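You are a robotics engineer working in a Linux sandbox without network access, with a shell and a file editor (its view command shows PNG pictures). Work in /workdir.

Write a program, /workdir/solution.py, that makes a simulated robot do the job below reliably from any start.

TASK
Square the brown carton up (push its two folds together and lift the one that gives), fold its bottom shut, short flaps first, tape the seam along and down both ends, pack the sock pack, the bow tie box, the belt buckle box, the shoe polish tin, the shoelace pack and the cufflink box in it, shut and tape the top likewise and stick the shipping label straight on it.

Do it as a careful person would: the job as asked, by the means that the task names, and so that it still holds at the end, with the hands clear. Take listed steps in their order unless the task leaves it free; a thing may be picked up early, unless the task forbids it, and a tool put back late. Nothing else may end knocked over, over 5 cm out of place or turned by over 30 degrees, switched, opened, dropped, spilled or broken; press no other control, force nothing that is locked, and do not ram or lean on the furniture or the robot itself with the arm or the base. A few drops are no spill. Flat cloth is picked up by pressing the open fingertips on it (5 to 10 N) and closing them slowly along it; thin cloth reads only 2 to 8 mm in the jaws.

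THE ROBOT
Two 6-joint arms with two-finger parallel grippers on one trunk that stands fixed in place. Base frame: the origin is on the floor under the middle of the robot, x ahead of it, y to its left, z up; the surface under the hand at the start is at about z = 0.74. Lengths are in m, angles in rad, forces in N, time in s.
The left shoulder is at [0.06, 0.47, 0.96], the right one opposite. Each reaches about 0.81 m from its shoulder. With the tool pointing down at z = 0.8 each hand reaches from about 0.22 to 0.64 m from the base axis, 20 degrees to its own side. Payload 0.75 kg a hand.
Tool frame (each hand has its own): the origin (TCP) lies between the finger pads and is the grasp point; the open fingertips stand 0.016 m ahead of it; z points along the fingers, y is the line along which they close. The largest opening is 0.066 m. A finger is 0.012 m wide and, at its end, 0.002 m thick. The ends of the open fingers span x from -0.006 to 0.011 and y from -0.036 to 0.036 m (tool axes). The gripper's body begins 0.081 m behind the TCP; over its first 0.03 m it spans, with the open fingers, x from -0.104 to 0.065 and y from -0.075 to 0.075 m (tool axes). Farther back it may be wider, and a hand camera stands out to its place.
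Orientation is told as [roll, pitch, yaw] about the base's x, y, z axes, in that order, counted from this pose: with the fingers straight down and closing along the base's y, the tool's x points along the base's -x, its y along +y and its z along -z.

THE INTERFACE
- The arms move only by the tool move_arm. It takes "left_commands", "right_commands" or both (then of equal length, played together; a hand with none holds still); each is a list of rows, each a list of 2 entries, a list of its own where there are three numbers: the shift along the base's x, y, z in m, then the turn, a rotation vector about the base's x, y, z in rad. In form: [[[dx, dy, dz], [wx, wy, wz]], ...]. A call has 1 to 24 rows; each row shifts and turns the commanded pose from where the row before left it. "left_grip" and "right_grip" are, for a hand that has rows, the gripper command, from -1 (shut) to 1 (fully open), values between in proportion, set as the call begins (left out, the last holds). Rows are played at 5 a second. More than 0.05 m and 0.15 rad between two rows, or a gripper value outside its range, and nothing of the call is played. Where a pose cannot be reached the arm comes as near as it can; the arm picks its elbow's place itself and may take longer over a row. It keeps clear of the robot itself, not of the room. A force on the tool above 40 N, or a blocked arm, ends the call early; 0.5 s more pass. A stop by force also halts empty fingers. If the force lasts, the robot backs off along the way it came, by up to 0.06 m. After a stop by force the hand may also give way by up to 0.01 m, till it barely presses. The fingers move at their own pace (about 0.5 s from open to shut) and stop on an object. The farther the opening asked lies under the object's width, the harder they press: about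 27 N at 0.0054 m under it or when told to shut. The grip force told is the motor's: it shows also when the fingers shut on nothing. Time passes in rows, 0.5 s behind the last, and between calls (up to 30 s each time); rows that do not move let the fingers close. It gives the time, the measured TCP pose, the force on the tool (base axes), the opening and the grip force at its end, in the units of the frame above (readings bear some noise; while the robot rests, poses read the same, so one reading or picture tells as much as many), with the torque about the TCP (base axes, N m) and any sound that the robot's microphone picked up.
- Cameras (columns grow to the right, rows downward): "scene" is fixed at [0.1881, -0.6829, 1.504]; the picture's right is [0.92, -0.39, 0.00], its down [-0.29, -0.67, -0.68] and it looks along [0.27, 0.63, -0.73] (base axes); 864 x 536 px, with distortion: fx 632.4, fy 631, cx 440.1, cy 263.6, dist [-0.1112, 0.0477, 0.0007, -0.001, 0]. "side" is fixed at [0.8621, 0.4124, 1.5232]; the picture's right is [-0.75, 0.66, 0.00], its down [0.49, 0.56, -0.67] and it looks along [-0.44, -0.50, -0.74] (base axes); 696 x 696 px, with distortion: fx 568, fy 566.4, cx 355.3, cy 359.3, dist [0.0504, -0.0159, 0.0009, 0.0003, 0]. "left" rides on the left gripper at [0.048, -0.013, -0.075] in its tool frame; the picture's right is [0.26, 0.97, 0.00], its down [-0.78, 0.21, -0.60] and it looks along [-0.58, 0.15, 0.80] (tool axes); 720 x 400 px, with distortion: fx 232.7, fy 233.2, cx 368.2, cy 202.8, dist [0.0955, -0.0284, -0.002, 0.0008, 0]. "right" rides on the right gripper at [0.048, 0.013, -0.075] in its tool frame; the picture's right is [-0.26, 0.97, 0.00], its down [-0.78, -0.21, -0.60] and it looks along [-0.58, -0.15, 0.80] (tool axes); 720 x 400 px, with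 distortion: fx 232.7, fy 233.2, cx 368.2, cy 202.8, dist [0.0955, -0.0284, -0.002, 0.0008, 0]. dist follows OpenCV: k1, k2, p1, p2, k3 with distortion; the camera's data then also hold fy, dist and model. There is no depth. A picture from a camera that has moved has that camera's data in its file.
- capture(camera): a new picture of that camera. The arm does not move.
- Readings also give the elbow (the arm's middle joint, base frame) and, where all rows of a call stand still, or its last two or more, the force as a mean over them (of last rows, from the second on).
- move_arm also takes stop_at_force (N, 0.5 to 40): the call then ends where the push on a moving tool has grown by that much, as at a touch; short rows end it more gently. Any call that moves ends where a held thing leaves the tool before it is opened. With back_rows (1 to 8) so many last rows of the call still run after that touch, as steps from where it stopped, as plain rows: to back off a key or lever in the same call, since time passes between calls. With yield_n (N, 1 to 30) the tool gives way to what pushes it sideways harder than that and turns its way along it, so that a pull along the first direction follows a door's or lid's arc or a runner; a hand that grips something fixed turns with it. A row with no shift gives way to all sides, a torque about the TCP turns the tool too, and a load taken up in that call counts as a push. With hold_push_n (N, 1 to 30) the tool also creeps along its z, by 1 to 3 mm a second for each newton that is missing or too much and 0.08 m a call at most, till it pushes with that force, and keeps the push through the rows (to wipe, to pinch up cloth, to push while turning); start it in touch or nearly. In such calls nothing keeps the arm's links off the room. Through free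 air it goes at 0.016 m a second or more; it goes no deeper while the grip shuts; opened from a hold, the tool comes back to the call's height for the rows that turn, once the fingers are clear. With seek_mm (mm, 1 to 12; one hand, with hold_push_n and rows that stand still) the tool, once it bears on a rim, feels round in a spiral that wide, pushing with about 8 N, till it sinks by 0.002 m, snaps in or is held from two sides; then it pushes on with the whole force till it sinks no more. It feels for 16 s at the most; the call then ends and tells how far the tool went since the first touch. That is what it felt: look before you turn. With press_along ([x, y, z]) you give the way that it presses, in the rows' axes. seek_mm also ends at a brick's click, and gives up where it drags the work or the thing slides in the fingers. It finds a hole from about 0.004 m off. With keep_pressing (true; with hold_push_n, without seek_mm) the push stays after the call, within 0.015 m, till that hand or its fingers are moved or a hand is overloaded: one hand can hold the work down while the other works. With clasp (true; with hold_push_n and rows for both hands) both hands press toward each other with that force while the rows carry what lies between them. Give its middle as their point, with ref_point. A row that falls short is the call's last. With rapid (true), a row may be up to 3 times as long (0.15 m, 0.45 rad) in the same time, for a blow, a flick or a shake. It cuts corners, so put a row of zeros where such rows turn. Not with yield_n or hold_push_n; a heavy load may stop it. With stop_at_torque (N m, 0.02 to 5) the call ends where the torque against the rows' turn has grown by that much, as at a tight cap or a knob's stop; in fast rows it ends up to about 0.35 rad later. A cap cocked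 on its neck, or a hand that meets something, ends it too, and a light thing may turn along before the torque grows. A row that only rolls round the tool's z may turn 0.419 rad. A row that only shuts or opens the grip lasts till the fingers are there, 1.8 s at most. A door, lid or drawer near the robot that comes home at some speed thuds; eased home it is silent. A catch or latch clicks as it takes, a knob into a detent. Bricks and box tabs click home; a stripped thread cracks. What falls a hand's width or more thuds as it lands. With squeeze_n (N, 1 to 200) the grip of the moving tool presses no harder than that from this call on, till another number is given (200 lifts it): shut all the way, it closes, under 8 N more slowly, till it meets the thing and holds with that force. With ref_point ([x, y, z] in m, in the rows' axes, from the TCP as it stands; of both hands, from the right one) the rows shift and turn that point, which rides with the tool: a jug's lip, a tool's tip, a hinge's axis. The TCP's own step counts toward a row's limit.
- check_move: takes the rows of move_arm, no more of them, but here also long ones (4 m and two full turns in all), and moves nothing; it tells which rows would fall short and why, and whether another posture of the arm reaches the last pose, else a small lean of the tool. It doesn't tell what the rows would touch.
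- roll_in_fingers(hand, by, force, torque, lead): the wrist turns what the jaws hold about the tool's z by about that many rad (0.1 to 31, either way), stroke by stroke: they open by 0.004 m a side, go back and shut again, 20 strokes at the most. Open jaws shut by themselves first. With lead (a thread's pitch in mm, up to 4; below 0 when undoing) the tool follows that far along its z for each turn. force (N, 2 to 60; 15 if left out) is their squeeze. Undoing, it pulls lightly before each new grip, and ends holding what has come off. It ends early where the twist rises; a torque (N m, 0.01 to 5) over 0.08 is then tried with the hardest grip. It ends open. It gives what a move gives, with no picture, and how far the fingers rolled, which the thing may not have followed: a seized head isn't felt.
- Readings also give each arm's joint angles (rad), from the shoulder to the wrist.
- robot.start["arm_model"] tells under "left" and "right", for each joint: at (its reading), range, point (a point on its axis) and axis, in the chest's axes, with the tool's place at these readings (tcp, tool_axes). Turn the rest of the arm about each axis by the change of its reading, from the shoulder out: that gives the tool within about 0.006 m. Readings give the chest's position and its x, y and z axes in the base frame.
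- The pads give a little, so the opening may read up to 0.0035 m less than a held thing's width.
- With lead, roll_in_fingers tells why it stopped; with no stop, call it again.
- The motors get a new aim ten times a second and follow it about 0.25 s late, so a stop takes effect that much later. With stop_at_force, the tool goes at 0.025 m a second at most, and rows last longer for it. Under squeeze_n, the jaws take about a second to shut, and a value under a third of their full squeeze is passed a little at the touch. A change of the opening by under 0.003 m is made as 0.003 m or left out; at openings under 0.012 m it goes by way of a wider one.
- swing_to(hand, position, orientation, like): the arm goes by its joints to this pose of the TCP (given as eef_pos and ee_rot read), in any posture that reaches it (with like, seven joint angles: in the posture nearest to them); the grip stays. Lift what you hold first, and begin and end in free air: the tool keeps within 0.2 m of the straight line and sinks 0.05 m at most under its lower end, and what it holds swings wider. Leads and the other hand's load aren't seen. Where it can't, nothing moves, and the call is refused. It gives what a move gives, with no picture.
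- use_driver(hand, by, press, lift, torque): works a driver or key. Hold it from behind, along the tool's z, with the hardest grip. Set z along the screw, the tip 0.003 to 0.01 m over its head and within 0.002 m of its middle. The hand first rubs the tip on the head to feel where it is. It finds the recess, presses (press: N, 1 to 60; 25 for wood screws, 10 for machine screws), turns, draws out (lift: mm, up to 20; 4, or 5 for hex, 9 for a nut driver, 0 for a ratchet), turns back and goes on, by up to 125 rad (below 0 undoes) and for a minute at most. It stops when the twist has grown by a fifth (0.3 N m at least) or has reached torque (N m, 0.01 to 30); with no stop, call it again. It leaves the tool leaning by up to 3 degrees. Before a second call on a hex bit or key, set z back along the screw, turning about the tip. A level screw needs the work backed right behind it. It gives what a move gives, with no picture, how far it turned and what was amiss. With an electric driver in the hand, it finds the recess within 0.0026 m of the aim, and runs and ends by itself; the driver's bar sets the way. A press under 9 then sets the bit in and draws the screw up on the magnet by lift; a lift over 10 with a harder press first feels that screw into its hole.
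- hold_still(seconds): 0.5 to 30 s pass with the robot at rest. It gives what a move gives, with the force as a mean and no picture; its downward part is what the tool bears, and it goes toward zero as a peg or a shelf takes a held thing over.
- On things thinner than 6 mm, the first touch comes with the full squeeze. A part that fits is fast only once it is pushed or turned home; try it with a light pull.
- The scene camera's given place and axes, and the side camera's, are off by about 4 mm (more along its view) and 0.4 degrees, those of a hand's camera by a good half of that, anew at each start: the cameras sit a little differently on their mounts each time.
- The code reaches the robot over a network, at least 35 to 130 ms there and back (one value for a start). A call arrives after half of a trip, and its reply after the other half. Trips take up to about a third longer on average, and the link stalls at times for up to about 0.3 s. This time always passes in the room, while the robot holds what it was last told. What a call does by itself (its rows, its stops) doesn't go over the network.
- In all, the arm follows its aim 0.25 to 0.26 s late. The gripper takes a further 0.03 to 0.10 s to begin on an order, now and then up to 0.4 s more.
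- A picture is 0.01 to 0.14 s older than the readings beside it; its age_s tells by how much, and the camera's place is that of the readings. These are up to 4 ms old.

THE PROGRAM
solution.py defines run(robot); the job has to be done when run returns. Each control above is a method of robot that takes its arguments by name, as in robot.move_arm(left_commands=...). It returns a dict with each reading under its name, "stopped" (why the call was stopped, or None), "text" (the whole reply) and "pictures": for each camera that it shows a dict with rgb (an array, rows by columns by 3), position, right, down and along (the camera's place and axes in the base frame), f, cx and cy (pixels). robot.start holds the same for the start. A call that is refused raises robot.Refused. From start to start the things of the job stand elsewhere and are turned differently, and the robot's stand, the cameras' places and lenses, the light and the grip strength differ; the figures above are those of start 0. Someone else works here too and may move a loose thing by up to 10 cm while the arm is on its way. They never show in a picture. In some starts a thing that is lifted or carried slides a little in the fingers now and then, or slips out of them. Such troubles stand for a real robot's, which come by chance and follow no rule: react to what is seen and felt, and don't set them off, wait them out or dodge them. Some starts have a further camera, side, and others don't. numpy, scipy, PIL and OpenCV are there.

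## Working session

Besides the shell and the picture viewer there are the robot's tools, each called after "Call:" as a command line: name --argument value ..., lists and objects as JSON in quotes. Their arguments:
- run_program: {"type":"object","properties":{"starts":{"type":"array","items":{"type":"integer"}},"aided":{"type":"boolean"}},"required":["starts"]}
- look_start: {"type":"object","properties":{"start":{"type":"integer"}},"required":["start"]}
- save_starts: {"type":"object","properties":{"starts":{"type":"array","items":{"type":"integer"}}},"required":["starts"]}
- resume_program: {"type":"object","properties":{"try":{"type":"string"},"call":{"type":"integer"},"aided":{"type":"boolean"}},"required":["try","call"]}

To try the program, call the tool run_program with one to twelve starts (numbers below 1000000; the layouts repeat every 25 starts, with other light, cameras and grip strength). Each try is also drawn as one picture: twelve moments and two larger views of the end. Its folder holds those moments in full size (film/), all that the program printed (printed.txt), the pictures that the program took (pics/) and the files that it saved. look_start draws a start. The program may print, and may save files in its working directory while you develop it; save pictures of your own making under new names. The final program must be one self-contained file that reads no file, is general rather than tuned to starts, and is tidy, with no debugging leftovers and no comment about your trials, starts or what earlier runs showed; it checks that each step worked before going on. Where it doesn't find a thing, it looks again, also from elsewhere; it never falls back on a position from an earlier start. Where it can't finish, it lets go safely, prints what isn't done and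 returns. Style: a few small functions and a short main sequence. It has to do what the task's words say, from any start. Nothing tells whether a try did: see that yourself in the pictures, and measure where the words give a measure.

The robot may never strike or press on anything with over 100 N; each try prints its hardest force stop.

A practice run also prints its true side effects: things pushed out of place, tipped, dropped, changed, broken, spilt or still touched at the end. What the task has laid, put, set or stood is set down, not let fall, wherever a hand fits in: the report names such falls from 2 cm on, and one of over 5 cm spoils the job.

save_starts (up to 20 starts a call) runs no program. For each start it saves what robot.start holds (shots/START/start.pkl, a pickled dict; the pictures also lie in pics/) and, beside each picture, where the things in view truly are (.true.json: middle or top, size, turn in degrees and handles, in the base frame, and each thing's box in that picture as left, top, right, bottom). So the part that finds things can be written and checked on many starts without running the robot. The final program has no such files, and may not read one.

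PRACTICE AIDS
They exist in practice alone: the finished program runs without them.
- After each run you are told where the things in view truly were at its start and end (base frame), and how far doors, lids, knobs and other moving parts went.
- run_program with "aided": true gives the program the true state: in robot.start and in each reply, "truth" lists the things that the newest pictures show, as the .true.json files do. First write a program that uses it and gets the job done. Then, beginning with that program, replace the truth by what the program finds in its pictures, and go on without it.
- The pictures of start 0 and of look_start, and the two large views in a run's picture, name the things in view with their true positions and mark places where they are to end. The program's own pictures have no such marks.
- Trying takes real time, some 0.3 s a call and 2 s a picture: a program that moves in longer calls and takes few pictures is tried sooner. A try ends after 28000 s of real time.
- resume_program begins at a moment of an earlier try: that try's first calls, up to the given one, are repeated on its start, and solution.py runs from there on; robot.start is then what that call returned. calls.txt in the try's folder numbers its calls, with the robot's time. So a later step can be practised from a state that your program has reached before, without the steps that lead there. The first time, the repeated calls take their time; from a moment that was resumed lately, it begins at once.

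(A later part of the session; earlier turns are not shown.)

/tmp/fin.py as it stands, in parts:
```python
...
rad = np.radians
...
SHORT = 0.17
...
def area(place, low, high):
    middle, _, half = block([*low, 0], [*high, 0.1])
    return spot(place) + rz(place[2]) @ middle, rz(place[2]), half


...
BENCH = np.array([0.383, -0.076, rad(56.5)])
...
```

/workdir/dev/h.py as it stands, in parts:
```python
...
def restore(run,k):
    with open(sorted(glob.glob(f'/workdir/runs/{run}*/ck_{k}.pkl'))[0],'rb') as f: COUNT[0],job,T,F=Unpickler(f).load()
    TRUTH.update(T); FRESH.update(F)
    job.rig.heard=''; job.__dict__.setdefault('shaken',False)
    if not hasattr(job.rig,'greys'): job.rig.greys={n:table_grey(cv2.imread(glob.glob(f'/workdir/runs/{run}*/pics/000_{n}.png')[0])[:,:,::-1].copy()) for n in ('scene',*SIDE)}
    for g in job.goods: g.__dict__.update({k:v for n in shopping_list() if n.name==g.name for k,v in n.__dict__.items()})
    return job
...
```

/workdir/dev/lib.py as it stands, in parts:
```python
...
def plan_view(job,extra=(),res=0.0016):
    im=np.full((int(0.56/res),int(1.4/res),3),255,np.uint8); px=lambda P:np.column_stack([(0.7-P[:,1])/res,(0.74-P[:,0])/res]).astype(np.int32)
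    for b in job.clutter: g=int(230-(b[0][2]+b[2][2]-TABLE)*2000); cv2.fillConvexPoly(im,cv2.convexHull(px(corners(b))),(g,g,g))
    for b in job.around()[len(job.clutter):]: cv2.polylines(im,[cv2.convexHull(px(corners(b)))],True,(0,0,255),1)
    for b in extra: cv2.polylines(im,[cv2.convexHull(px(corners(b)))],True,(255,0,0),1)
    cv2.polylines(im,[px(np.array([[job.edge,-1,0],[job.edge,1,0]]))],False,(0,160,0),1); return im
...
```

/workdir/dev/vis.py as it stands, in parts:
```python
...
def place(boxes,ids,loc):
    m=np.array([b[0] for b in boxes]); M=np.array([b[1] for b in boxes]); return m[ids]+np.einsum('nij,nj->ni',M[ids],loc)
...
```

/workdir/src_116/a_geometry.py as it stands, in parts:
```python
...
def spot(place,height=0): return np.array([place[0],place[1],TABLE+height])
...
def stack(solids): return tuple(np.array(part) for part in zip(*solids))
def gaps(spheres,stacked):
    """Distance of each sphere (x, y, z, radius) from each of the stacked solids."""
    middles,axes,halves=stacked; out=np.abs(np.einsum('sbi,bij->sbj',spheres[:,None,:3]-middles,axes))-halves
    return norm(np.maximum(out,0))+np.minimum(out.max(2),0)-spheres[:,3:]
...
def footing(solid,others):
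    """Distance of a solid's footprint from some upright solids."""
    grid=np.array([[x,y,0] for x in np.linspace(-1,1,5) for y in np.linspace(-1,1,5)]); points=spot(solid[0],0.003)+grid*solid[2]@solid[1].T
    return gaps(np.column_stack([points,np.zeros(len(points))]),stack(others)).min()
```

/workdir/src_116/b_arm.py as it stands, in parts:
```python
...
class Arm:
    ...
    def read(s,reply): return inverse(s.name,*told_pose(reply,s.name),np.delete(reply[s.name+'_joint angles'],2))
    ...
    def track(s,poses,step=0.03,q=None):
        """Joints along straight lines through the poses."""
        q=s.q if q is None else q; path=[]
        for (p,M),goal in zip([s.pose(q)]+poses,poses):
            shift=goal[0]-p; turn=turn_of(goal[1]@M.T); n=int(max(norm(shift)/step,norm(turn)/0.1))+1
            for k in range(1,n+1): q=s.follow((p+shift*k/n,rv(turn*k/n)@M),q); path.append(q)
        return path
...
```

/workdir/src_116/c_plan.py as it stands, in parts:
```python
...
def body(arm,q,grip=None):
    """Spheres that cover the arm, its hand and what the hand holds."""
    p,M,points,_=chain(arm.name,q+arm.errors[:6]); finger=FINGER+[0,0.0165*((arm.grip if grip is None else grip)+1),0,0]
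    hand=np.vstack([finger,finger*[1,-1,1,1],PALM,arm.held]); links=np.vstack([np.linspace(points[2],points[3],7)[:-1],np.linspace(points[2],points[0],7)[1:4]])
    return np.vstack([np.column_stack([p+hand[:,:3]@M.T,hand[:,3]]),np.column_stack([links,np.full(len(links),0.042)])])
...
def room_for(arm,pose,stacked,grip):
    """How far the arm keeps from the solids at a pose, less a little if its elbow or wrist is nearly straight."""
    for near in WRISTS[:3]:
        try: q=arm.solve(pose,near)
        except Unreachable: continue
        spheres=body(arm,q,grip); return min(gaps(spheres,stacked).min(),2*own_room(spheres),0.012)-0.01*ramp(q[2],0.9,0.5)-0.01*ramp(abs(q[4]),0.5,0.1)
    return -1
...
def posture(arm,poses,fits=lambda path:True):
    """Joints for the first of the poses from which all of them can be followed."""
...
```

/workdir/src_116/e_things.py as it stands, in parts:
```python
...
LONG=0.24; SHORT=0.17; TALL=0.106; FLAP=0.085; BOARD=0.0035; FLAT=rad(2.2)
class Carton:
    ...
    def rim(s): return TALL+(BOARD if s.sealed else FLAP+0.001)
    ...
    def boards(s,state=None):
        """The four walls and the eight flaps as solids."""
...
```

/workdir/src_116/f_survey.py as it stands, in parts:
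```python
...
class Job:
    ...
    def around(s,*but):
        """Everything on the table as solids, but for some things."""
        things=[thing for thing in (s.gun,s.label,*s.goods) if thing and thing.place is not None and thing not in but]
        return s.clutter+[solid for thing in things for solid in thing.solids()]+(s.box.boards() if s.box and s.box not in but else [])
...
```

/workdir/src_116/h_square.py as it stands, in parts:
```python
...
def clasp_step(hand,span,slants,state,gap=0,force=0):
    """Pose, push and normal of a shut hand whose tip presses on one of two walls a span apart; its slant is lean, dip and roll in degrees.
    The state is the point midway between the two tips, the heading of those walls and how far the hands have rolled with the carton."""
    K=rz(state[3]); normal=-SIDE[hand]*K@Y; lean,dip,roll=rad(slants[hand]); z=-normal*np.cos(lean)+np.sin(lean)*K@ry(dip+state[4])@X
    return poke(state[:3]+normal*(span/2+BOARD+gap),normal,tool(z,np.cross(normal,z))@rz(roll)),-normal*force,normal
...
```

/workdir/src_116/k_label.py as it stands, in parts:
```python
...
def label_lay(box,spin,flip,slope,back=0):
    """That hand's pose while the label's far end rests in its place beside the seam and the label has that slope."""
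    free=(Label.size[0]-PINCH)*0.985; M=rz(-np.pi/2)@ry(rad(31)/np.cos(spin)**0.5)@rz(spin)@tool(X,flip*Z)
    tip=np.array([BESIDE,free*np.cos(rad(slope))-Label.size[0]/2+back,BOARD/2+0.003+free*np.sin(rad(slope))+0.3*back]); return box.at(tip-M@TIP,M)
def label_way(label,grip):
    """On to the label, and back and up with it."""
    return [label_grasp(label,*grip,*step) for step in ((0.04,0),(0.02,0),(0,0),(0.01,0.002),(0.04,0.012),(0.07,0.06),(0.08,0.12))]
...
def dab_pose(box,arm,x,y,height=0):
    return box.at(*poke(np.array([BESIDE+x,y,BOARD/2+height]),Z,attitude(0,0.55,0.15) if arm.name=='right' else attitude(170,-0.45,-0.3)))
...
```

```bash
cd /workdir && cat src/z_main.py src/c_plan.py; grep -n "class Label" -A25 src/e_things.py; grep -n "class Job" -A75 src/f_survey.py
```

```text
SECTION='The job'
STEPS=[('find the things',survey),('square the carton',square),('stand it bottom up',stand_up),('spread the bottom flaps',set_up),('fold the bottom shut',shut_flaps),('tape the bottom',tape),
       ('lay it down',lay_down),('stand it top up',stand_up),('spread the top flaps',set_up),('pack the goods',pack),('fold the top shut',shut_flaps),('tape the top',tape),
       ('stick the label on',stick_label)]
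def withdraw(job):
    """Lift the hands, put back whatever they hold, and take them away from the table."""
    rig=job.rig
    for arm in rig.arms.values():
        if rig.width(arm)<0.012: arm.let_go(); rig.grip(arm,max(arm.grip,-0.5))
        lift_off(rig,arm)
    if job.carried: put_back(job)
    job.park(rig.left)
    if len(rig.right.held): put_gun(job)
    job.park(rig.right)
def do(job,step):
    """Do a step; if it meets trouble, take the hands away, look afresh and try it again."""
    for _ in range(3):
        try: return step(job)
        except (Trouble,job.rig.robot.Refused):
            withdraw(job)
            if job.box: job.look_at_box(10,30)
    step(job)
def run(robot):
    job=Job(robot)
    for done,(_,step) in enumerate(STEPS):
        try: do(job,step)
        except Exception as trouble: print(f'Stopped because {trouble}. Not done:',', '.join(name for name,_ in STEPS[done:])); break
    with contextlib.suppress(Trouble,robot.Refused): withdraw(job)
SECTION='Ways through free air'
NOTE='Spheres (x, y, z, radius) that cover a finger and the rest of the hand, in tool axes.'
FINGER=np.array([[.002,.002,.012,.005],[.001,.005,-.002,.010],[0,.008,-.02,.016],[.012,.011,-.043,.016],[-.012,.011,-.043,.016],[0,.01,-.065,.021]])
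PALM=np.array([[0,y,-.086,.023] for y in (-.058,-.03,0,.03,.058)]+[[0,0,-.115,.04],[0,.03,-.115,.028],[0,-.03,-.115,.028],[0,0,-.16,.035],[0,0,-.2,.042],[-.094,0,-.112,.033],[-.055,0,-.125,.02],[.055,0,-.08,.016],[.04,0,-.095,.016]])
FINGERTIPS=np.array([[x,y,0.016] for x in (-0.004,0.007) for y in (-0.002,0.002)]); TIP=FINGERTIPS.mean(0)
NOTE="The layer of things on the table and what stands behind it; the robot's deck and the axes of its shoulders."
ROOM=[block([-1,-2,0],[2,2,.82]),block([.69,-2,0],[2,2,1.06])]
TRUNK=stack([block([-.5,-.62,0],[.16,.62,.83])]+[block(shoulder(hand)-Z*0.13,shoulder(hand)) for hand in SIDE])
WRISTS=np.array([[0,0,1.5,*wrist] for wrist in [(0,1,0),(0,-1,0),(2,-1,-2),(2,1,-2),(-2,1,2),(-2,-1,2),(3,1,0),(-3,1,0),(2,1,2),(-2,1,-2)]])
def poke(point,normal,M):
    """Pose in which the shut fingertips, turned as M, touch a point of a face."""
    return point-M@TIP-normal*((FINGERTIPS-TIP)@M.T@normal).min(),M
def attitude(spin,across,along):
    """Axes of a hand that points down, spun by some degrees and slanted by two slopes."""
    return tool([across,along,-1],rz(rad(spin))@Y)
def raised(arm,pose,height):
    """A pose above the given one, leant towards the shoulder if the arm needs that."""
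    axis=unit(np.cross(pose[0]-shoulder(arm.name),Z))
    for lean in np.arange(0,0.7,0.1):
        p,M=pose[0]+Z*height,rv(axis*lean)@pose[1]
        if norm(p-M[:,2]*WRIST-shoulder(arm.name))<0.58: break
    return p,M
def lift_off(rig,arm):
    """Take a hand that is not parked straight up from whatever it touches."""
    arm.relax(); way=[rig.at(arm),raised(arm,rig.at(arm),0.05)]
    if not np.allclose(arm.q,PARK) and arm.can_track(way): rig.go(**{arm.name:way})
def body(arm,q,grip=None):
    """Spheres that cover the arm, its hand and what the hand holds."""
    p,M,points,_=chain(arm.name,q+arm.errors[:6]); finger=FINGER+[0,0.0165*((arm.grip if grip is None else grip)+1),0,0]
    hand=np.vstack([finger,finger*[1,-1,1,1],PALM,arm.held]); links=np.vstack([np.linspace(points[2],points[3],7)[:-1],np.linspace(points[2],points[0],7)[1:4]])
    return np.vstack([np.column_stack([p+hand[:,:3]@M.T,hand[:,3]]),np.column_stack([links,np.full(len(links),0.042)])])
def own_room(spheres):
    """How much farther a body keeps from the trunk than the robot insists on, and its hand from its own upper arm."""
    return min((gaps(spheres[:-3],TRUNK)-[0.012,0.118,0.118]).min(),apart(spheres[:-9],spheres[-3:]))
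def room_for(arm,pose,stacked,grip):
    """How far the arm keeps from the solids at a pose, less a little if its elbow or wrist is nearly straight."""
    for near in WRISTS[:3]:
        try: q=arm.solve(pose,near)
        except Unreachable: continue
        spheres=body(arm,q,grip); return min(gaps(spheres,stacked).min(),2*own_room(spheres),0.012)-0.01*ramp(q[2],0.9,0.5)-0.01*ramp(abs(q[4]),0.5,0.1)
    return -1
def join(start,goal,clear,chance):
    """Grow a random tree of clear joint moves from either end until the two meet."""
    trees=[[[start]],[[goal]]]; low=LOW+[1.6,.7,.55,.05,2.2 if min(start[4],goal[4])>0 else .05,.05]
    for k in range(1500):
        q=start+(goal-start)*chance.random()+chance.normal([0,-.25,0,0,0,0],np.array([.3,.35,.3,.5,.5,.5])*(1+k/300)); q=np.clip(q,low,HIGH-[1,.05,.3,.05,.05,.05])
        near=min(trees[k%2],key=lambda way:np.abs(way[-1]-q).sum()); q=near[-1]+(q-near[-1])*min(1,chance.uniform(0.15,1.5)/np.abs(q-near[-1]).max())
        if clear(near[-1],q):
            trees[k%2].append(near+[q]); far=min(trees[1-k%2],key=lambda way:np.abs(way[-1]-q).sum())
            if clear(q,far[-1]): return (near+[q]+far[::-1])[::1-2*(k%2)]
def shorten(way,clear):
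    """Cut the corners of a way, wherever that leaves it clear."""
    for _ in range(2):
        rest=[q for a,b in zip(way,way[1:]) for q in ((a+b)/2,b)]; way=way[:1]
        while rest:
            k=next(k for k in reversed(range(len(rest))) if k==0 or clear(way[-1],rest[k])); way.append(rest[k]); rest=rest[k+1:]
    return way
def route(arm,goal,other,solids):
    """Corners of a joint path to the goal that keeps clear of the solids and of the other arm; a load goes the lowest of several.
    Near an end each part of the arm may come as close to a solid as it is there, or failing that as close as any part is."""
    stacked=stack(ROOM+solids); them=body(other,other.q); chance=np.random.default_rng(0)
    def room(q):
        mine=body(arm,q); return np.r_[gaps(mine,stacked).min(pooled).ravel(),apart(mine,them)-0.015,own_room(mine)+0.015]
    def free(q): return (room(q)>=np.min([np.minimum(0.025,there-0.004+0.03*np.abs(q-end).max()) for end,there in ends],0)).all()
    def clear(a,b):
        n=int(np.abs((b-a)*[1,1,1,.5,.6,.35]).max()/0.035)+1
        return all(free(a+(b-a)*k/n) for k in sorted(range(1,n+1),key=lambda k:-(k&-k)))
    for pooled in ((),0):
        ends=[(q,room(q)) for q in (arm.q,goal)]
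        if clear(arm.q,goal): return [goal]
        ways=[shorten(way,clear) for way in (join(arm.q,goal,clear,chance) for _ in range(4 if len(arm.held) else 1)) if way]
        if ways: return min(ways,key=lambda way:max(arm.pose(q)[0][2] for a,b in zip(way,way[1:]) for q in np.linspace(a,b,5)))[1:]
    raise Unreachable('there is no free way for the arm')
def posture(arm,poses,fits=lambda path:True):
    """Joints for the first of the poses from which all of them can be followed."""
    seen=[]; paths=[]; trouble=Unreachable(f'the {arm.name} arm has no fit posture')
    for near in WRISTS:
        try:
            q=arm.solve(poses[0],near)
            if not any(np.allclose(q,other) for other in seen): seen.append(q); paths.append(np.array([q]+arm.track(poses[1:],q=q)))
        except Unreachable as why: trouble=why
    paths=[path for path in paths if fits(path) and min(own_room(body(arm,q,0)) for q in path)>-0.002]
    if not paths: raise trouble
    return min(paths,key=lambda path:np.abs(np.diff(path,axis=0)).sum()+0.3*np.abs(path[0]-arm.q).sum()+0.5*np.abs(path[:,3]).max())[0]
def travel(rig,arm,goal,solids,grip=None):
    """Bring an arm through free air to some joints, or to the start of a list of poses."""
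    q=posture(arm,goal) if isinstance(goal,list) else goal; arm.relax()
    if grip is not None and grip!=arm.grip: rig.grip(arm,grip)
    for _ in range(4):
        if np.allclose(arm.q,q) or all(rig.slew(arm,corner) for corner in route(arm,q,rig.other(arm),solids)): return
    raise Unreachable(f'the {arm.name} arm is held up on its way')
83:class Label(Thing):
84-    """The label on its feeder. Its place is that of its middle, with x pointing away from its free end."""
85-    name='label'; skew=None; size=np.array([0.114,0.076]); height=0.075; patch=WHITE,height,0.002,0.012; headings=np.arange(0,6.2,0.35); judge=staticmethod(joint_agreement)
86-    blocks=[block([-0.034,-0.059,0],[0.086,0.059,height]),block([*-size/2,height-0.001],[*size/2,height+0.001])]
87-    parts=[(DARK,corners(blocks[0]),1),(DARK,corners(blocks[1]),-1),(LIGHT,corners(blocks[1]),1)]
88-class Good(Thing):
89-    """One of the things to pack, with the stack (row) that it goes on and how far the hand tilts to get it there."""
90-    def __init__(s,name,paint,size,row,tilt):
91-        s.name=name; s.paint=paint; s.row=row; s.tilt=rad(tilt); s.round='tin' in name; s.lay(size)
92-    def lay(s,size):
93-        """Take the thing to lie with this length, width and height."""
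94-        s.size=np.array(size); s.blocks=[(Z*size[2]/2,np.eye(3),s.size/2)]; s.patch=s.paint,size[2],size[0]*size[1]/8,0.012
95-        hull=drum(Z*size[2]/2,size[0]/2,size[2]/2) if s.round else corners(s.blocks[0])
96-        s.parts=[(s.paint,hull[1::2]*([0.75,0.52,1] if size[1]>size[2] else [0.6,0.2,1]) if s.paint==PRINT else hull,1)]
97-        s.headings=[0] if s.round else np.arange(0,3.1,0.26)
98-    def fit(s,views,allowed):
99-        place,share=super().fit(views,allowed); return s.by_outline(views,place) if s.paint==PRINT and share>0.2 else place,share
100-    def by_outline(s,views,place):
101-        """The place close by at which the top is brighter than what shows beside it, along most of its outline."""
102-        rim=np.array([np.roll([side,along],axis) for axis in (0,1) for side in (-1,1) for along in np.linspace(-0.85,0.85,8)])
103-        places=place+np.mgrid[-0.012:0.013:0.002,-0.012:0.013:0.002,0:3.14:0.06].reshape(3,-1).T; turned=np.exp(1j*places[:,2:]); score=0
104-        def ring(out):
105-            xy=places[:,:2]@[[1],[1j]]+turned*((rim*s.size[:2]/2+out*np.trunc(rim))@[1,1j]); return np.column_stack([xy.real.ravel(),xy.imag.ravel(),np.full(xy.size,TABLE+s.level+s.size[2])])
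106-        rings=ring(-0.0015),ring(0.0015)
107-        for view in sorted(views,key=lambda view:agreement([view],s.painted(place)))[-4:]:
108-            inside,outside=(view.sample(np.log(view.colour()[:,:,1]),points) for points in rings); score+=ramp(inside-outside,0,0.06).reshape(len(places),-1).sum(1)
6:class Job:
7-    """The robot and what it knows about the table."""
8-    def __init__(s,robot):
9-        s.rig=Rig(robot); s.box=None; s.gun=None; s.label=None; s.goods=[]; s.packed=[]; s.shaken=False; s.carried=None; s.clutter=[]
10-    def around(s,*but):
11-        """Everything on the table as solids, but for some things."""
12-        things=[thing for thing in (s.gun,s.label,*s.goods) if thing and thing.place is not None and thing not in but]
13-        return s.clutter+[solid for thing in things for solid in thing.solids()]+(s.box.boards() if s.box and s.box not in but else [])
14-    def large(s,but):
15-        """The solids that may hide a thing or be taken for it."""
16-        return s.box.boards()+[solid for thing in (s.gun,s.label) if thing.place is not None and thing is not but for solid in thing.solids()]
17-    def look_at_box(s,corner_range=4,flap_range=10,hands=SIDE,or_else=()):
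18-        """Find the carton again, if need be from more sides, as it is thought to be or else in one of some other states."""
19-        target=spot(s.box.place,s.box.rim()*0.7 if s.box.upright else 0.08*np.sin(s.box.corner)); views=[]; boxes=[s.box,*or_else]
20-        for stands,least in (([(0.27,0.12,0.25,0),(0.27,-0.12,0.25,0)],0.5),([(0.18,0,0.33,0),(0.35,0,0.2,0)],0.33)):
21-            for hand in hands: views+=look(s.rig,s.rig.arms[hand],target,stands,s.around()); s.park(s.rig.arms[hand])
22-            views.append(s.rig.shoot('scene')); scores=[box.find(views,corner_range,flap_range,least) for box in boxes]
23-            if any(scores): s.box=boxes[np.argmax(scores)]; return
24-            corner_range*=3; flap_range*=2
25-        raise Trouble('the carton does not look as it should')
26-    def box_moved(s):
27-        """Whether the carton, seen from where the hands are, has been moved since it was last looked at; notes its new place."""
28-        box=copy.deepcopy(s.box); views=[s.rig.shoot(name) for name in ('scene',*SIDE)]
29-        moved=(box.find(views,0.1,0.1) or box.find(views[:1],0.1,0.1)) and norm((box.place-s.box.place)*[1,1,0.15])>0.014
30-        if moved: s.box.place=box.place
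31-        return moved
32-    def check_box(s):
33-        if s.box_moved(): raise Trouble('the carton has been moved')
34-    def look_for(s,thing,arm,from_above=False):
35-        """Find a thing again from where the hand is, and failing that from further places; tells how far it has moved."""
36-        before=thing.place; views=look(s.rig,arm,thing.top(),SPYING,s.around()) if from_above else [s.rig.shoot(arm.name)]; views.append(s.rig.shoot('scene'))
37-        for k,shift in enumerate(((0,0),(0,0.15),(0,-0.15),(-0.1,0),(0.1,0),(0,0.3),(0,-0.3),(0,0))):
38-            if thing.find(views,s.large(thing),s.edge,0.14 if k<2 else 1): return norm(thing.place[:2]-before[:2])
39-            views+=look(s.rig,arm,spot(before[:2]+shift),SPYING,s.around())
40-        raise Trouble(f'the {thing.name} is lost')
41-    def park(s,*arms):
42-        for arm in arms or s.rig.arms.values(): travel(s.rig,arm,PARK,s.around())
43-def find_flat(views):
44-    """The flat carton's rough place."""
45-    def parts(x): return [(CARD,[corners((spot(x,0.005),rz(x[2]),[TALL/2+FLAP,(LONG+SHORT)/2,0.001]))])]
46-    guesses=[(*xy,heading) for view in views for xy in view.blobs(CARD,0,0.02,0.2) for heading in rad([-60,-30,0,30,60,90])]
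47-    place,share=match(views,parts,guesses,[0.02,0.02,0.1])
48-    if share<0.5: return None
49-    return Carton([*place[:2],wrap(place[2],np.pi)],corner=FLAT)
50-def calibrate(rig,box,views):
51-    """Find the errors of both arms and of the cameras, and the flat carton's place, from its outline in all the views."""
52-    share_of={'left':slice(3,21),'right':slice(21,39),'scene':slice(39,45)}
53-    def model(x): return box.boards(np.r_[x[:3],FLAT,np.zeros(4)]),[view.correct(x[share_of[view.name]]) for view in views]
54-    x,share=fit_outline(np.r_[box.place,np.zeros(42)],np.r_[0.02,0.02,0.05,ARM_SIGMA,ARM_SIGMA,SCENE_SIGMA],model,(35,20,8,4,3))
55-    if share>0.6: box.place=x[:3]; rig.left.errors,rig.right.errors,rig.scene_errors=(x[part] for part in share_of.values())
56-    return share>0.6
57-def get_bearings(job):
58-    rig=job.rig; views=[rig.shoot(name) for name in ('scene',*SIDE)]; job.park()
59-    for attempt in range(3):
60-        views+=[rig.shoot('scene')]; box=find_flat(views); middle=spot(box.place if box else (0.45,0.15-0.3*attempt)); views=[]
61-        for arm in (rig.right,rig.left): views+=look(rig,arm,middle,ALL_ROUND,[]); job.park(arm)
62-        views+=[rig.shoot('scene')]
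63-        if box and calibrate(rig,box,views): job.box=box; return views
64-    raise Trouble('the flat carton was not found')
65-def look_over(job):
66-    rig=job.rig; views=[]
67-    for arm,targets in ((rig.right,[(0.5,-0.55)]),(rig.left,[(0.38,0),(0.58,0.05),(0.58,0.25),(0.38,0.2),(0.38,0.4),(0.58,0.45)])):
68-        for target in targets: views+=look(rig,arm,spot(target),SPYING,job.around())
69-        job.park(arm)
70-    return views
71-def survey(job):
72-    views=get_bearings(job); views+=look_over(job); take_stock(job,views)
73-def take_stock(job,views):
74-    heights=carve(views); job.edge=GRID[np.argmax((heights[:,40:-40]==0).mean(1)>0.3),0,0,0]; job.gun,job.label,job.goods=Gun(),Label(),shopping_list()
75-    for thing in (job.gun,job.label,*job.goods):
76-        if not thing.find(views,job.large(thing),job.edge): raise Trouble(f'the {thing.name} was not found')
77-    map_clutter(job,heights)
78-def carve(views):
79-    """For each spot of the grid, the height up to which no two views show the bare table through it."""
80-    points=GRID.reshape(-1,3); votes=0
81-    for view in views:
```

```bash
cd /workdir && ls -d runs/*_start{9,34,59,84,109,209,234,1009}/ 2>/dev/null; for r in $(ls runs/*/ck_12.pkl | grep -E 'start(9|34|59|84|109|209|234|1009)/'); do echo $r; done; sed -n '/^## STEP 12/,$p' runs/091_start109/log.txt | cut -c1-160 | head -50
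cat > /tmp/lab1.py <<'E'
exec(open('/workdir/dev/lib.py').read())
job=restore('091_start109',12); print(job.box.place,job.label.place,job.edge)
im=plan_view(job); cv2.imwrite('/workdir/v/m.png',im)
def best(job):
    stacked=stack(job.around(job.label)); grips=[(spin,flip,pitch) for spin in rad(np.arange(-60,61,15)) for flip in (1,-1) for pitch in rad([18,28,38])]; out=[]
    for arm in job.rig.arms.values():
        def merit(grip): return min(room_for(arm,pose,stacked,-0.3) for pose in label_way(job.label,grip)[::2])-0.01*abs(grip[0])-0.01*grip[2]
        got=None
        for grip in sorted(grips,key=merit,reverse=True):
            if merit(grip)<-0.04: break
            with contextlib.suppress(Unreachable):
                posture(arm,label_way(job.label,grip)); posture(arm,[label_lay(job.box,*grip[:2],slope) for slope in (42,7)]); got=(round(merit(grip)*1000,1),np.round(deg(grip[0])),grip[1],np.round(deg(grip[2]))); break
        out.append(got)
    return out
t=time.time()
for pl in ([0.383,-0.084,56],[0.383,-0.076,56.5],[0.383,-0.06,56.5],[0.383,-0.05,56.5],[0.37,-0.06,56.5],[0.383,-0.03,56.5],[0.383,-0.06,70],[0.383,-0.076,70],[0.383,-0.076,80],[0.383,-0.12,56.5],[0.36,-0.076,56.5]):
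    job.box.place=np.array([pl[0],pl[1],rad(pl[2])]); print(pl,best(job),f'{time.time()-t:.0f}')
E
python3 /tmp/lab1.py
```

```text
runs/065_start9/
runs/066_start9/
runs/083_start59/
runs/084_start59/
runs/086_start59/
runs/087_start209/
runs/088_start59/
runs/091_start109/
runs/101_start234/
runs/091_start109/ck_12.pkl
## STEP 12 stick the label on at call 1252 2046s
1253 m l at [0.517 0.185 1.093] err [20 48  1] rot [ -1  -8 114] push [0. 0. 0.] w 0.0 q [ 0.47  0.3   1.14  0.25  1.22 -0.31] F [-11.4, 5.6, -5.5]
1254 m l at [0.494 0.133 1.09 ] err [-2 -4 -2] rot [ 3 -4 -8] push [0. 0. 0.] w 0.0 q [ 0.57  0.35  1.07  0.26  1.25 -0.33] F [-10.8, 6.4, -6.3]
1255 capture left
1256 m l at [0.426 0.024 1.087] err [-1 -3  0] rot [ -5 -13 -13] push [0. 0. 0.] w 0.0 q [ 1.06  0.44  1.04 -0.59  1.21 -0.68] F [-2.4, 4.1, 0.1]
1257 capture left
1258 capture scene
## 1258 label True 0.76 0.7s [ 0.642 -0.088  0.083] ERR [ 2 -3] -0
1259 m l at [0.294 0.738 1.061] err [156 -22  29] rot [  65  217 -605] push [0. 0. 0.] w 0.0 q [-0.79 -0.4   2.1  -0.15  0.8  -0.11] F [4.8, 3.8, 3.6]
1260 m l at [0.139 0.754 1.029] err [ 2 -6 -2] rot [10  2  3] push [0. 0. 0.] w 0.0 q [-1.27 -0.62  2.38 -0.04  0.69  0.05] F [1.5, 5.3, 1.6]
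1261 m r at [ 0.133 -0.762  1.038] err [-2  4 -1] rot [-9  0 -4] push [0. 0. 0.] w 0.0227 q [-1.3  -0.62  2.37 -0.01  0.69  0.  ] F [3.1, 0.2, -1.3]
1262 m r at [ 0.303 -0.812  1.083] err [ 0  3 -4] rot [ 0 -1  0] push [0. 0. 0.] w 0.0227 q [-0.9  -0.33  2.17 -0.31  0.3   0.04] F [-5.9, 5.3, -3.3]
1263 s r at [ 0.627 -0.542  1.115] err [-2  4 -1] rot [7 5 3] push [0. 0. 0.] w 0.0227 q [-0.21  0.14  1.82 -0.76 -0.37  0.03] F [-9.9, 1.5, -0.1]
1264 m r at [ 0.629 -0.246  1.081] err [-4  2  3] rot [6 5 5] push [0. 0. 0.] w 0.0227 q [ 0.18  0.4   1.62 -1.04 -0.76  0.04] F [-11.6, -2.2, -0.9]
1265 m r at [ 0.553 -0.11   0.825] err [ 0 -1  4] rot [ 9 -4  1] push [0. 0. 0.] w 0.0227 q [ 0.4   0.87  1.54 -1.17 -0.84 -0.3 ] F [-8.2, -4.8, 5.5]
1266 m r at [ 0.553 -0.109  0.82 ] err [ 0  0 -1] rot [-1  0  0] push [0. 0. 0.] w 0.0227 q [ 0.4   0.88  1.54 -1.17 -0.83 -0.3 ] F [-8.2, -5.9, 4.8]
1267 m r at [ 0.571 -0.105  0.821] err [-2  3  0] rot [-3  5  8] push [0. 0. 0.] w 0.0227 q [ 0.39  0.93  1.43 -1.25 -0.82 -0.2 ] F [-10.4, -3.9, 5.1]
1268 m r at [ 0.592 -0.105  0.821] err [-1  1  0] rot [-2  0 -3] push [0. 0. 0.] w 0.0227 q [ 0.38  0.97  1.33 -1.29 -0.81 -0.14] F [-11.7, -3.7, 5.9]
1269 m r at [ 0.6   -0.105  0.84 ] err [ 7  1 19] rot [ 24 -26  -4] push [0. 0. 0.] w 0.0 q [ 0.37  0.96  1.31 -1.29 -0.82 -0.13] F [-10.3, -5.2, 12.4]
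1270 m r at [ 0.514 -0.113  0.938] err [ 0 -1 -3] rot [-5  5 -7] push [0. 0. 0.] w 0.0 q [ 0.43  0.52  1.76 -1.28 -0.76 -0.11] F [9.7, 3.5, -5.2]
1271 m r at [ 0.378 -0.048  0.958] err [-1 -2  1] rot [-1 -6  2] push [0. 0. 0.] w 0.0 q [ 1.1   0.29  2.06  0.97 -0.59 -1.57] F [4.6, 8.4, -5.3]
1272 capture scene
1273 capture left
1274 capture right
## 1274 box 0 U 0.35 2s [ 0.383 -0.083] 56.3 c90 [85 93 88 96] ERR [14 -7  1] 5.3 | ([0.417, -0.004, 0.795], -39.0, 90) wall 89 bot 90 . . 90 top 90 92 90 93
## 1274 box 13090 U 0.90 1s [ 0.362 -0.075] 51.0 c90 [85 93 88 96] ERR [-1 -3  1] 0.0 | ([0.417, -0.004, 0.795], -39.0, 90) wall 89 bot 90 . . 90 top 90 92 90 9
## 1274 moved True
1275 m r at [ 0.361 -0.04   0.957] err [-1 -2  0] rot [-4 -8  1] push [0. 0. 0.] w 0.0 q [ 1.19  0.32  2.02  1.2  -0.7  -1.7 ] F [-2.8, -9.1, 1.6]
1276 capture scene
1277 capture left
1278 capture right
## 1278 box 29233 U 0.79 2s [ 0.362 -0.075] 51.0 c90 [85 93 88 96] ERR [ 0 -3  1] 0.0 | ([0.417, -0.004, 0.795], -39.0, 90) wall 89 bot 90 . . 90 top 90 92 90 9
## 1278 moved False
1279 m r at [ 0.362 -0.038  0.956] err [ 0  0 -1] rot [-4  1  2] push [0. 0. 0.] w 0.0 q [ 1.19  0.32  2.01  1.21 -0.69 -1.71] F [-4.6, -8.0, 1.2]
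1280 m r at [ 0.362 -0.039  0.927] err [ 0 -1  0] rot [-1  3  2] push [0. 0. 0.] w 0.0 q [ 1.19  0.39  2.03  1.11 -0.72 -1.58] F [0.1, 2.7, 3.2]
1281 m r at [ 0.355 -0.032  0.913] err [1 0 0] rot [ 5 -2  1] push [0. 0. 0.] w 0.0 q [ 1.21  0.44  2.02  1.1  -0.76 -1.54] F [-2.4, -7.2, 3.8]
1282 m r at [ 0.349 -0.027  0.897] err [1 0 0] rot [-2 -2 -1] push [0. 0. 0.] w 0.0 q [ 1.23  0.48  2.    1.1  -0.79 -1.52] F [-2.8, -7.6, 3.7]
1283 m r at [ 0.346 -0.022  0.889] err [2 2 8] rot [24 -7 -8] push [0. 0. 0.] w 0.0 q [ 1.25  0.52  1.99  1.08 -0.82 -1.46] F [-2.0, -6.4, 8.3]
1284 m r at [ 0.344 -0.017  0.887] err [ 0  6 15] rot [34 -9  0] push [0. 0. 0.] w 0.0 q [ 1.25  0.53  1.98  1.07 -0.82 -1.45] F [-5.1, -12.2, 20.3]
1285 m l at [0.578 0.492 1.032] err [155 556 124] rot [-112   80 1670] push [0. 0. 0.] w 0.0 q [-0.11  0.22  1.46  0.22  0.97 -0.87] F [-10.2, -1.2, -3.0]
1286 m l at [ 0.418 -0.068  0.909] err [-5 -4  0] rot [-9  2 -8] push [0. 0. 0.] w 0.0 q [ 0.86  0.92  0.68  0.42  1.21 -1.62] F [-13.7, 14.6, -1.3]
1287 m l at [ 0.42  -0.068  0.921] err [-3 -4  0] rot [-7 -4 -3] push [0. 0. 0.] w 0.0 q [ 0.86  0.92  0.64  0.41  1.25 -1.6 ] F [-11.7, 12.9, -1.7]
1288 m l at [ 0.418 -0.069  0.877] err [-5 -5 -1] rot [ -9  -1 -11] push [0. 0. 0.] w 0.0 q [ 0.86  0.94  0.75  0.43  1.13 -1.66] F [1.1, -1.1, 2.9]
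1289 m l at [ 0.422 -0.068  0.867] err [-1 -4 -2] rot [-10  -4   0] push [-0. -0. -7.] w 0.0 q [ 0.86  0.95  0.76  0.44  1.1  -1.66] F [6.3, -7.9, 13.0]
1290 m l at [ 0.422 -0.064  0.878] err [-1  0 -2] rot [ 4 -2  1] push [0. 0. 0.] w 0.0 q [ 0.85  0.93  0.75  0.42  1.14 -1.64] F [-0.7, -0.2, -5.4]
1291 m l at [ 0.405 -0.046  0.875] err [ 2  2 -3] rot [3 0 2] push [0. 0. 0.] w 0.0 q [ 0.86  0.81  0.99  0.45  1.02 -1.69] F [12.7, -13.1, -1.6]
1292 m l at [ 0.406 -0.047  0.868] err [ 2  1 -1] rot [-2  3  4] push [-0. -0. -7.] w 0.0 q [ 0.85  0.82  1.    0.46  1.01 -1.71] F [-1.6, 3.6, 13.4]
1293 m r at [ 0.346 -0.016  0.889] err [ 3  6 17] rot [ 43 -17  -7] push [0. 0. 0.] w 0.0082 q [ 1.25  0.54  1.98  1.07 -0.83 -1.44] F [-2.9, -8.0, 25.8]
1294 m r at [0.296 0.013 0.932] err [ 0 -2  1] rot [-3 -4 -1] push [0. 0. 0.] w 0.0082 q [ 1.39  0.46  1.89  1.38 -0.84 -1.75] F [0.2, -1.7, -5.7]
1295 m r at [0.192 0.117 1.08 ] err [ 0 -3  0] rot [-3 -9  2] push [0. 0. 0.] w 0.0082 q [ 1.51  0.31  1.67  1.28 -0.52 -2.1 ] F [0.0, -0.1, -6.5]
[ 0.383 -0.083  0.982] [ 0.641 -0.088  0.077] 0.28500000000000003
[0.383, -0.084, 56] [None, (np.float64(-14.8), np.float64(60.0), -1, np.float64(38.0))] 1
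[0.383, -0.076, 56.5] [None, (np.float64(-10.7), np.float64(60.0), -1, np.float64(38.0))] 1
[0.383, -0.06, 56.5] [None, (np.float64(-5.1), np.float64(60.0), 1, np.float64(38.0))] 1
[0.383, -0.05, 56.5] [None, (np.float64(-5.1), np.float64(60.0), 1, np.float64(38.0))] 2
[0.37, -0.06, 56.5] [None, (np.float64(-5.1), np.float64(60.0), 1, np.float64(28.0))] 2
[0.383, -0.03, 56.5] [None, (np.float64(-3.4), np.float64(60.0), 1, np.float64(28.0))] 3
[0.383, -0.06, 70] [None, (np.float64(-15.0), np.float64(60.0), 1, np.float64(38.0))] 3
[0.383, -0.076, 70] [None, (np.float64(-20.4), np.float64(60.0), 1, np.float64(38.0))] 3
[0.383, -0.076, 80] [None, (np.float64(-29.2), np.float64(60.0), -1, np.float64(28.0))] 4
[0.383, -0.12, 56.5] [None, (np.float64(-29.6), np.float64(60.0), 1, np.float64(28.0))] 4
[0.36, -0.076, 56.5] [None, (np.float64(-5.1), np.float64(60.0), 1, np.float64(38.0))] 5
```

```bash
cd /workdir && cat > /tmp/lab2.py <<'E'
exec(open('/workdir/dev/lib.py').read())
def best(job):
    stacked=stack(job.around(job.label)); grips=[(spin,flip,pitch) for spin in rad(np.arange(-60,61,15)) for flip in (1,-1) for pitch in rad([18,28,38])]
    for arm in job.rig.arms.values():
        def room(grip): return min(room_for(arm,pose,stacked,-0.3) for pose in label_way(job.label,grip)[::2])
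        def merit(grip): return room(grip)-0.01*abs(grip[0])-0.01*grip[2]
        for grip in sorted(grips,key=merit,reverse=True):
            if merit(grip)<-0.015: break
            with contextlib.suppress(Unreachable):
                posture(arm,label_way(job.label,grip)); posture(arm,[label_lay(job.box,*grip[:2],slope) for slope in (42,7)])
                bx=min(gaps(body(arm,q,-0.3),stack(job.box.boards())).min() for q in [posture(arm,[p]) for p in label_way(job.label,grip)[::2]])
                return '%s m%.0f r%.0f b%.0f %.0f %d %.0f'%(arm.name[0],merit(grip)*1000,room(grip)*1000,bx*1000,deg(grip[0]),grip[1],deg(grip[2]))
seen={}
for f in sorted(glob.glob('/workdir/runs/*/ck_12.pkl')):
    r=f.split('/')[-2]; seen[int(r.split('start')[1])%25]=r
for k in sorted(seen):
    try: job=restore(seen[k],12)
    except Exception as e: print(k,e); continue
    out=[]
    for d in ([0,0,0],[0.01,-0.01,0],[0.01,0.01,0],[0.015,0,0.1]):
        job.box.place=BENCH+d; out.append(best(job))
    print(k,seen[k],job.label.place,out)
E
python3 /tmp/lab2.py
```

```text
1 091_start126 [0.648 0.136 0.136] ['l m9 r12 b16 0 -1 18', 'l m9 r12 b19 0 -1 18', 'l m7 r12 b39 0 -1 28', 'l m9 r12 b19 0 -1 18']
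2 095_start1002 [ 0.595  0.045 -0.106] ['l m4 r11 b11 0 -1 38', 'l m5 r12 b12 0 -1 38', 'l m-2 r7 b22 -15 1 38', 'l m3 r9 b9 0 -1 38']
3 095_start1003 [0.627 0.088 0.167] ['l m7 r12 b18 0 -1 28', 'l m7 r12 b20 0 -1 28', 'l m5 r12 b14 0 1 38', 'l m7 r12 b14 0 -1 28']
4 095_start104 [0.634 0.123 0.261] ['l m7 r12 b17 0 -1 28', 'l m7 r12 b18 0 -1 28', 'l m5 r12 b19 0 -1 38', 'l m7 r12 b17 0 -1 28']
5 091_start105 [ 0.617  0.14  -0.063] ['l m6 r12 b21 -15 1 18', 'l m7 r12 b13 0 1 28', 'l m5 r12 b19 0 1 38', 'l m6 r12 b22 -15 1 18']
6 095_start1006 [0.678 0.141 0.159] ['l m9 r12 b28 0 -1 18', 'l m9 r12 b14 0 1 18', 'l m9 r12 b16 0 -1 18', 'l m9 r12 b28 0 -1 18']
7 095_start1007 [ 0.591  0.123 -0.001] ['l m7 r12 b40 0 -1 28', 'l m7 r12 b43 0 -1 28', 'l m7 r12 b27 0 -1 28', 'l m7 r12 b38 0 -1 28']
8 091_start108 [ 0.591  0.126 -0.01 ] ['l m7 r12 b42 0 -1 28', 'l m7 r12 b45 0 -1 28', 'l m7 r12 b29 0 -1 28', 'l m7 r12 b40 0 -1 28']
9 091_start109 [ 0.641 -0.088  0.077] ['r m-11 r6 b6 60 -1 38', None, 'r m-14 r4 b4 60 -1 38', None]
10 091_start110 [0.666 0.149 0.088] ['l m9 r12 b30 0 1 18', 'l m9 r12 b33 0 1 18', 'l m9 r12 b17 0 1 18', 'l m9 r12 b22 0 1 18']
11 091_start111 [0.642 0.172 0.006] ['l m9 r12 b31 0 1 18', 'l m9 r12 b34 0 1 18', 'l m9 r12 b18 0 1 18', 'l m9 r12 b28 0 1 18']
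12 095_start1012 [ 0.609  0.135 -0.017] ['l m9 r12 b43 0 -1 18', 'l m9 r12 b53 0 -1 18', 'l m9 r12 b35 0 -1 18', 'l m9 r12 b49 0 -1 18']
13 097_start213 [0.613 0.163 5.961] ['l m4 r12 b103 15 -1 28', 'l m4 r12 b110 15 -1 28', 'l m4 r12 b92 15 -1 28', 'l m4 r12 b108 15 -1 28']
14 097_start214 [0.642 0.122 6.281] ['l m7 r12 b13 0 1 28', 'l m7 r12 b15 0 1 28', 'l m7 r12 b50 0 -1 28', 'l m7 r12 b62 0 -1 28']
15 097_start215 [ 0.583  0.194 -0.157] ['l m9 r12 b44 0 1 18', 'l m9 r12 b49 0 1 18', 'l m9 r12 b31 0 1 18', 'l m9 r12 b49 0 1 18']
16 097_start216 [0.581 0.157 0.217] ['l m7 r11 b11 0 -1 18', 'l m9 r12 b18 0 -1 18', 'l m7 r12 b22 0 -1 28', 'l m9 r12 b15 0 -1 18']
17 097_start217 [0.614 0.108 0.265] ['l m5 r12 b14 0 1 38', 'l m7 r12 b12 0 -1 28', 'l m4 r12 b20 -15 -1 28', 'l m5 r12 b15 0 1 38']
18 097_start218 [0.639 0.104 0.222] ['l m7 r12 b20 0 -1 28', 'l m7 r12 b21 0 -1 28', 'l m5 r12 b18 0 -1 38', 'l m7 r12 b17 0 -1 28']
19 097_start219 [ 0.638  0.071 -0.006] ['l m7 r12 b28 0 -1 28', 'l m7 r12 b31 0 -1 28', 'l m7 r12 b15 0 -1 28', 'l m7 r12 b19 0 -1 28']
20 097_start220 [0.659 0.189 0.116] ['l m9 r12 b51 0 1 18', 'l m9 r12 b53 0 1 18', 'l m9 r12 b37 0 1 18', 'l m9 r12 b44 0 1 18']
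21 099_start221 [0.589 0.128 0.498] ['l m2 r12 b24 -30 -1 28', 'l m4 r12 b14 -30 -1 18', 'l m1 r12 b17 -45 -1 18', 'l m2 r12 b23 -30 -1 28']
22 097_start222 [ 0.643  0.172 -0.001] ['l m9 r12 b35 0 1 18', 'l m9 r12 b38 0 1 18', 'l m9 r12 b22 0 1 18', 'l m9 r12 b31 0 1 18']
23 097_start223 [0.649 0.172 0.005] ['l m9 r12 b36 0 1 18', 'l m9 r12 b39 0 1 18', 'l m9 r12 b22 0 1 18', 'l m9 r12 b32 0 1 18']
24 097_start224 [0.585 0.226 0.004] ['l m9 r12 b55 0 1 18', 'l m9 r12 b57 0 1 18', 'l m9 r12 b41 0 1 18', 'l m9 r12 b57 0 1 18']
```

View /workdir/v/m.png

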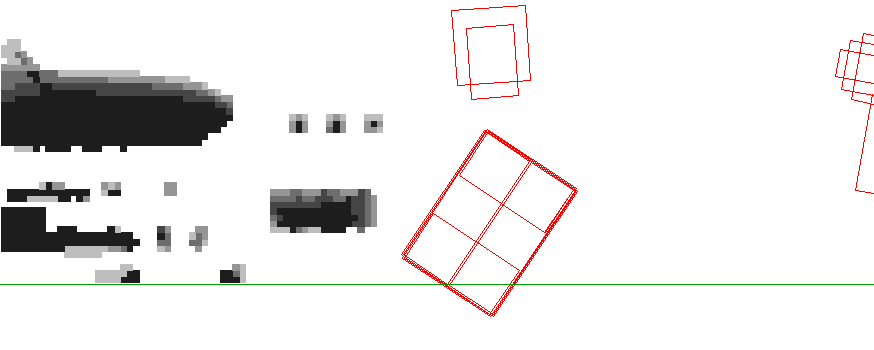

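```bash
cd /workdir && cat > /tmp/lab3.py <<'E'
exec(open('/tmp/lab2.py').read().split('seen={}')[0])
job=restore('091_start109',12); rig=job.rig
def clasp_ok(way,span,**slants):
    steps=[(way[0],0,3)]+[(state,0,6) for state in way]
    def step(hand,*where): return clasp_step(hand,span,slants,*where)
    try:
        out=[]
        for hand,arm in rig.arms.items():
            poses=[step(hand,*where)[0] for where in [(way[0],0.035),*steps,(way[-1],0.035)]]; q=posture(arm,poses); path=[q]+arm.track(poses[1:],q=q)
            out.append(round(1000*min(gaps(body(arm,q,-1),stack(job.around(job.box))).min() for q in path)))
        return out
    except Unreachable as e: return str(e)
for d in ([-0.03,0,0],[-0.025,0.015,0],[-0.02,0.02,0],[-0.015,0.03,0],[0,0.03,0],[-0.02,0,0],[-0.04,0,0],[-0.03,0.03,0],[-0.02,0.02,-0.1],[-0.01,0.02,-0.2]):
    goal=BENCH+d; job.box.place=goal; here=np.array([0.383,-0.084,rad(56)])
    way=np.array([np.r_[spot(place,job.box.rim()-0.045),place[2],0] for place in np.linspace(here,goal,6)])
    dabs=[]
    for arm in rig.arms.values():
        try: posture(arm,[dab_pose(job.box,arm,x,y) for y in np.linspace(-0.046,0.046,5) for x in (-0.024,0,0.024)]); dabs.append(1)
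        except Unreachable: dabs.append(0)
    print(d,best(job),clasp_ok(way,LONG,left=(64,90,115),right=(62,35,65)),dabs,round(1000*footing(area(goal,[-SHORT/2,-LONG/2],[SHORT/2,LONG/2]),job.around(job.box))))
E
python3 /tmp/lab3.py; grep -n "def footing" -A6 src/*.py; grep -n "bring_back" src/*.py
```

```text
[-0.03, 0, 0] r m-3 r12 b15 60 1 28 the left arm has no fit posture [1, 1] 75
[-0.025, 0.015, 0] r m-2 r12 b13 60 1 18 [100, 77] [1, 1] 59
[-0.02, 0.02, 0] r m-2 r12 b12 60 1 18 [99, 75] [1, 1] 53
[-0.015, 0.03, 0] r m-2 r12 b13 60 1 18 [93, 66] [1, 1] 41
[0, 0.03, 0] r m-5 r12 b20 60 1 38 [85, 53] [1, 1] 40
[-0.02, 0, 0] r m-5 r12 b20 60 1 38 [100, 77] [1, 1] 72
[-0.04, 0, 0] r m-2 r12 b17 60 1 18 the left arm has no fit posture [1, 1] 79
[-0.03, 0.03, 0] r m-2 r12 b25 60 1 18 the left arm has no fit posture [1, 1] 48
[-0.02, 0.02, -0.1] r m-2 r12 b13 60 1 18 [88, 77] [1, 1] 50
[-0.01, 0.02, -0.2] r m-4 r12 b12 60 1 28 [76, 77] [1, 1] 31
src/a_geometry.py:42:def footing(solid,others):
src/a_geometry.py-43-    """Distance of a solid's footprint from some upright solids."""
src/a_geometry.py-44-    grid=np.array([[x,y,0] for x in np.linspace(-1,1,5) for y in np.linspace(-1,1,5)]); points=spot(solid[0],0.003)+grid*solid[2]@solid[1].T
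src/a_geometry.py-45-    return gaps(np.column_stack([points,np.zeros(len(points))]),stack(others)).min()
src/h_square.py:118:def bring_back(job,fit=lambda box:True):
src/h_square.py:134:        if job.box.upright: bring_back(job); swing_down(job)
src/i_flaps.py:66:        else: bring_back(job)
src/j_tape.py:187:        bring_back(job,lambda box:can_tape(job.rig.right,box))
src/k_label.py:55:        if job.label.skew is None: bring_back(job); lay_label(job,*take_label(job)); job.label.skew=label_skew(job)
```

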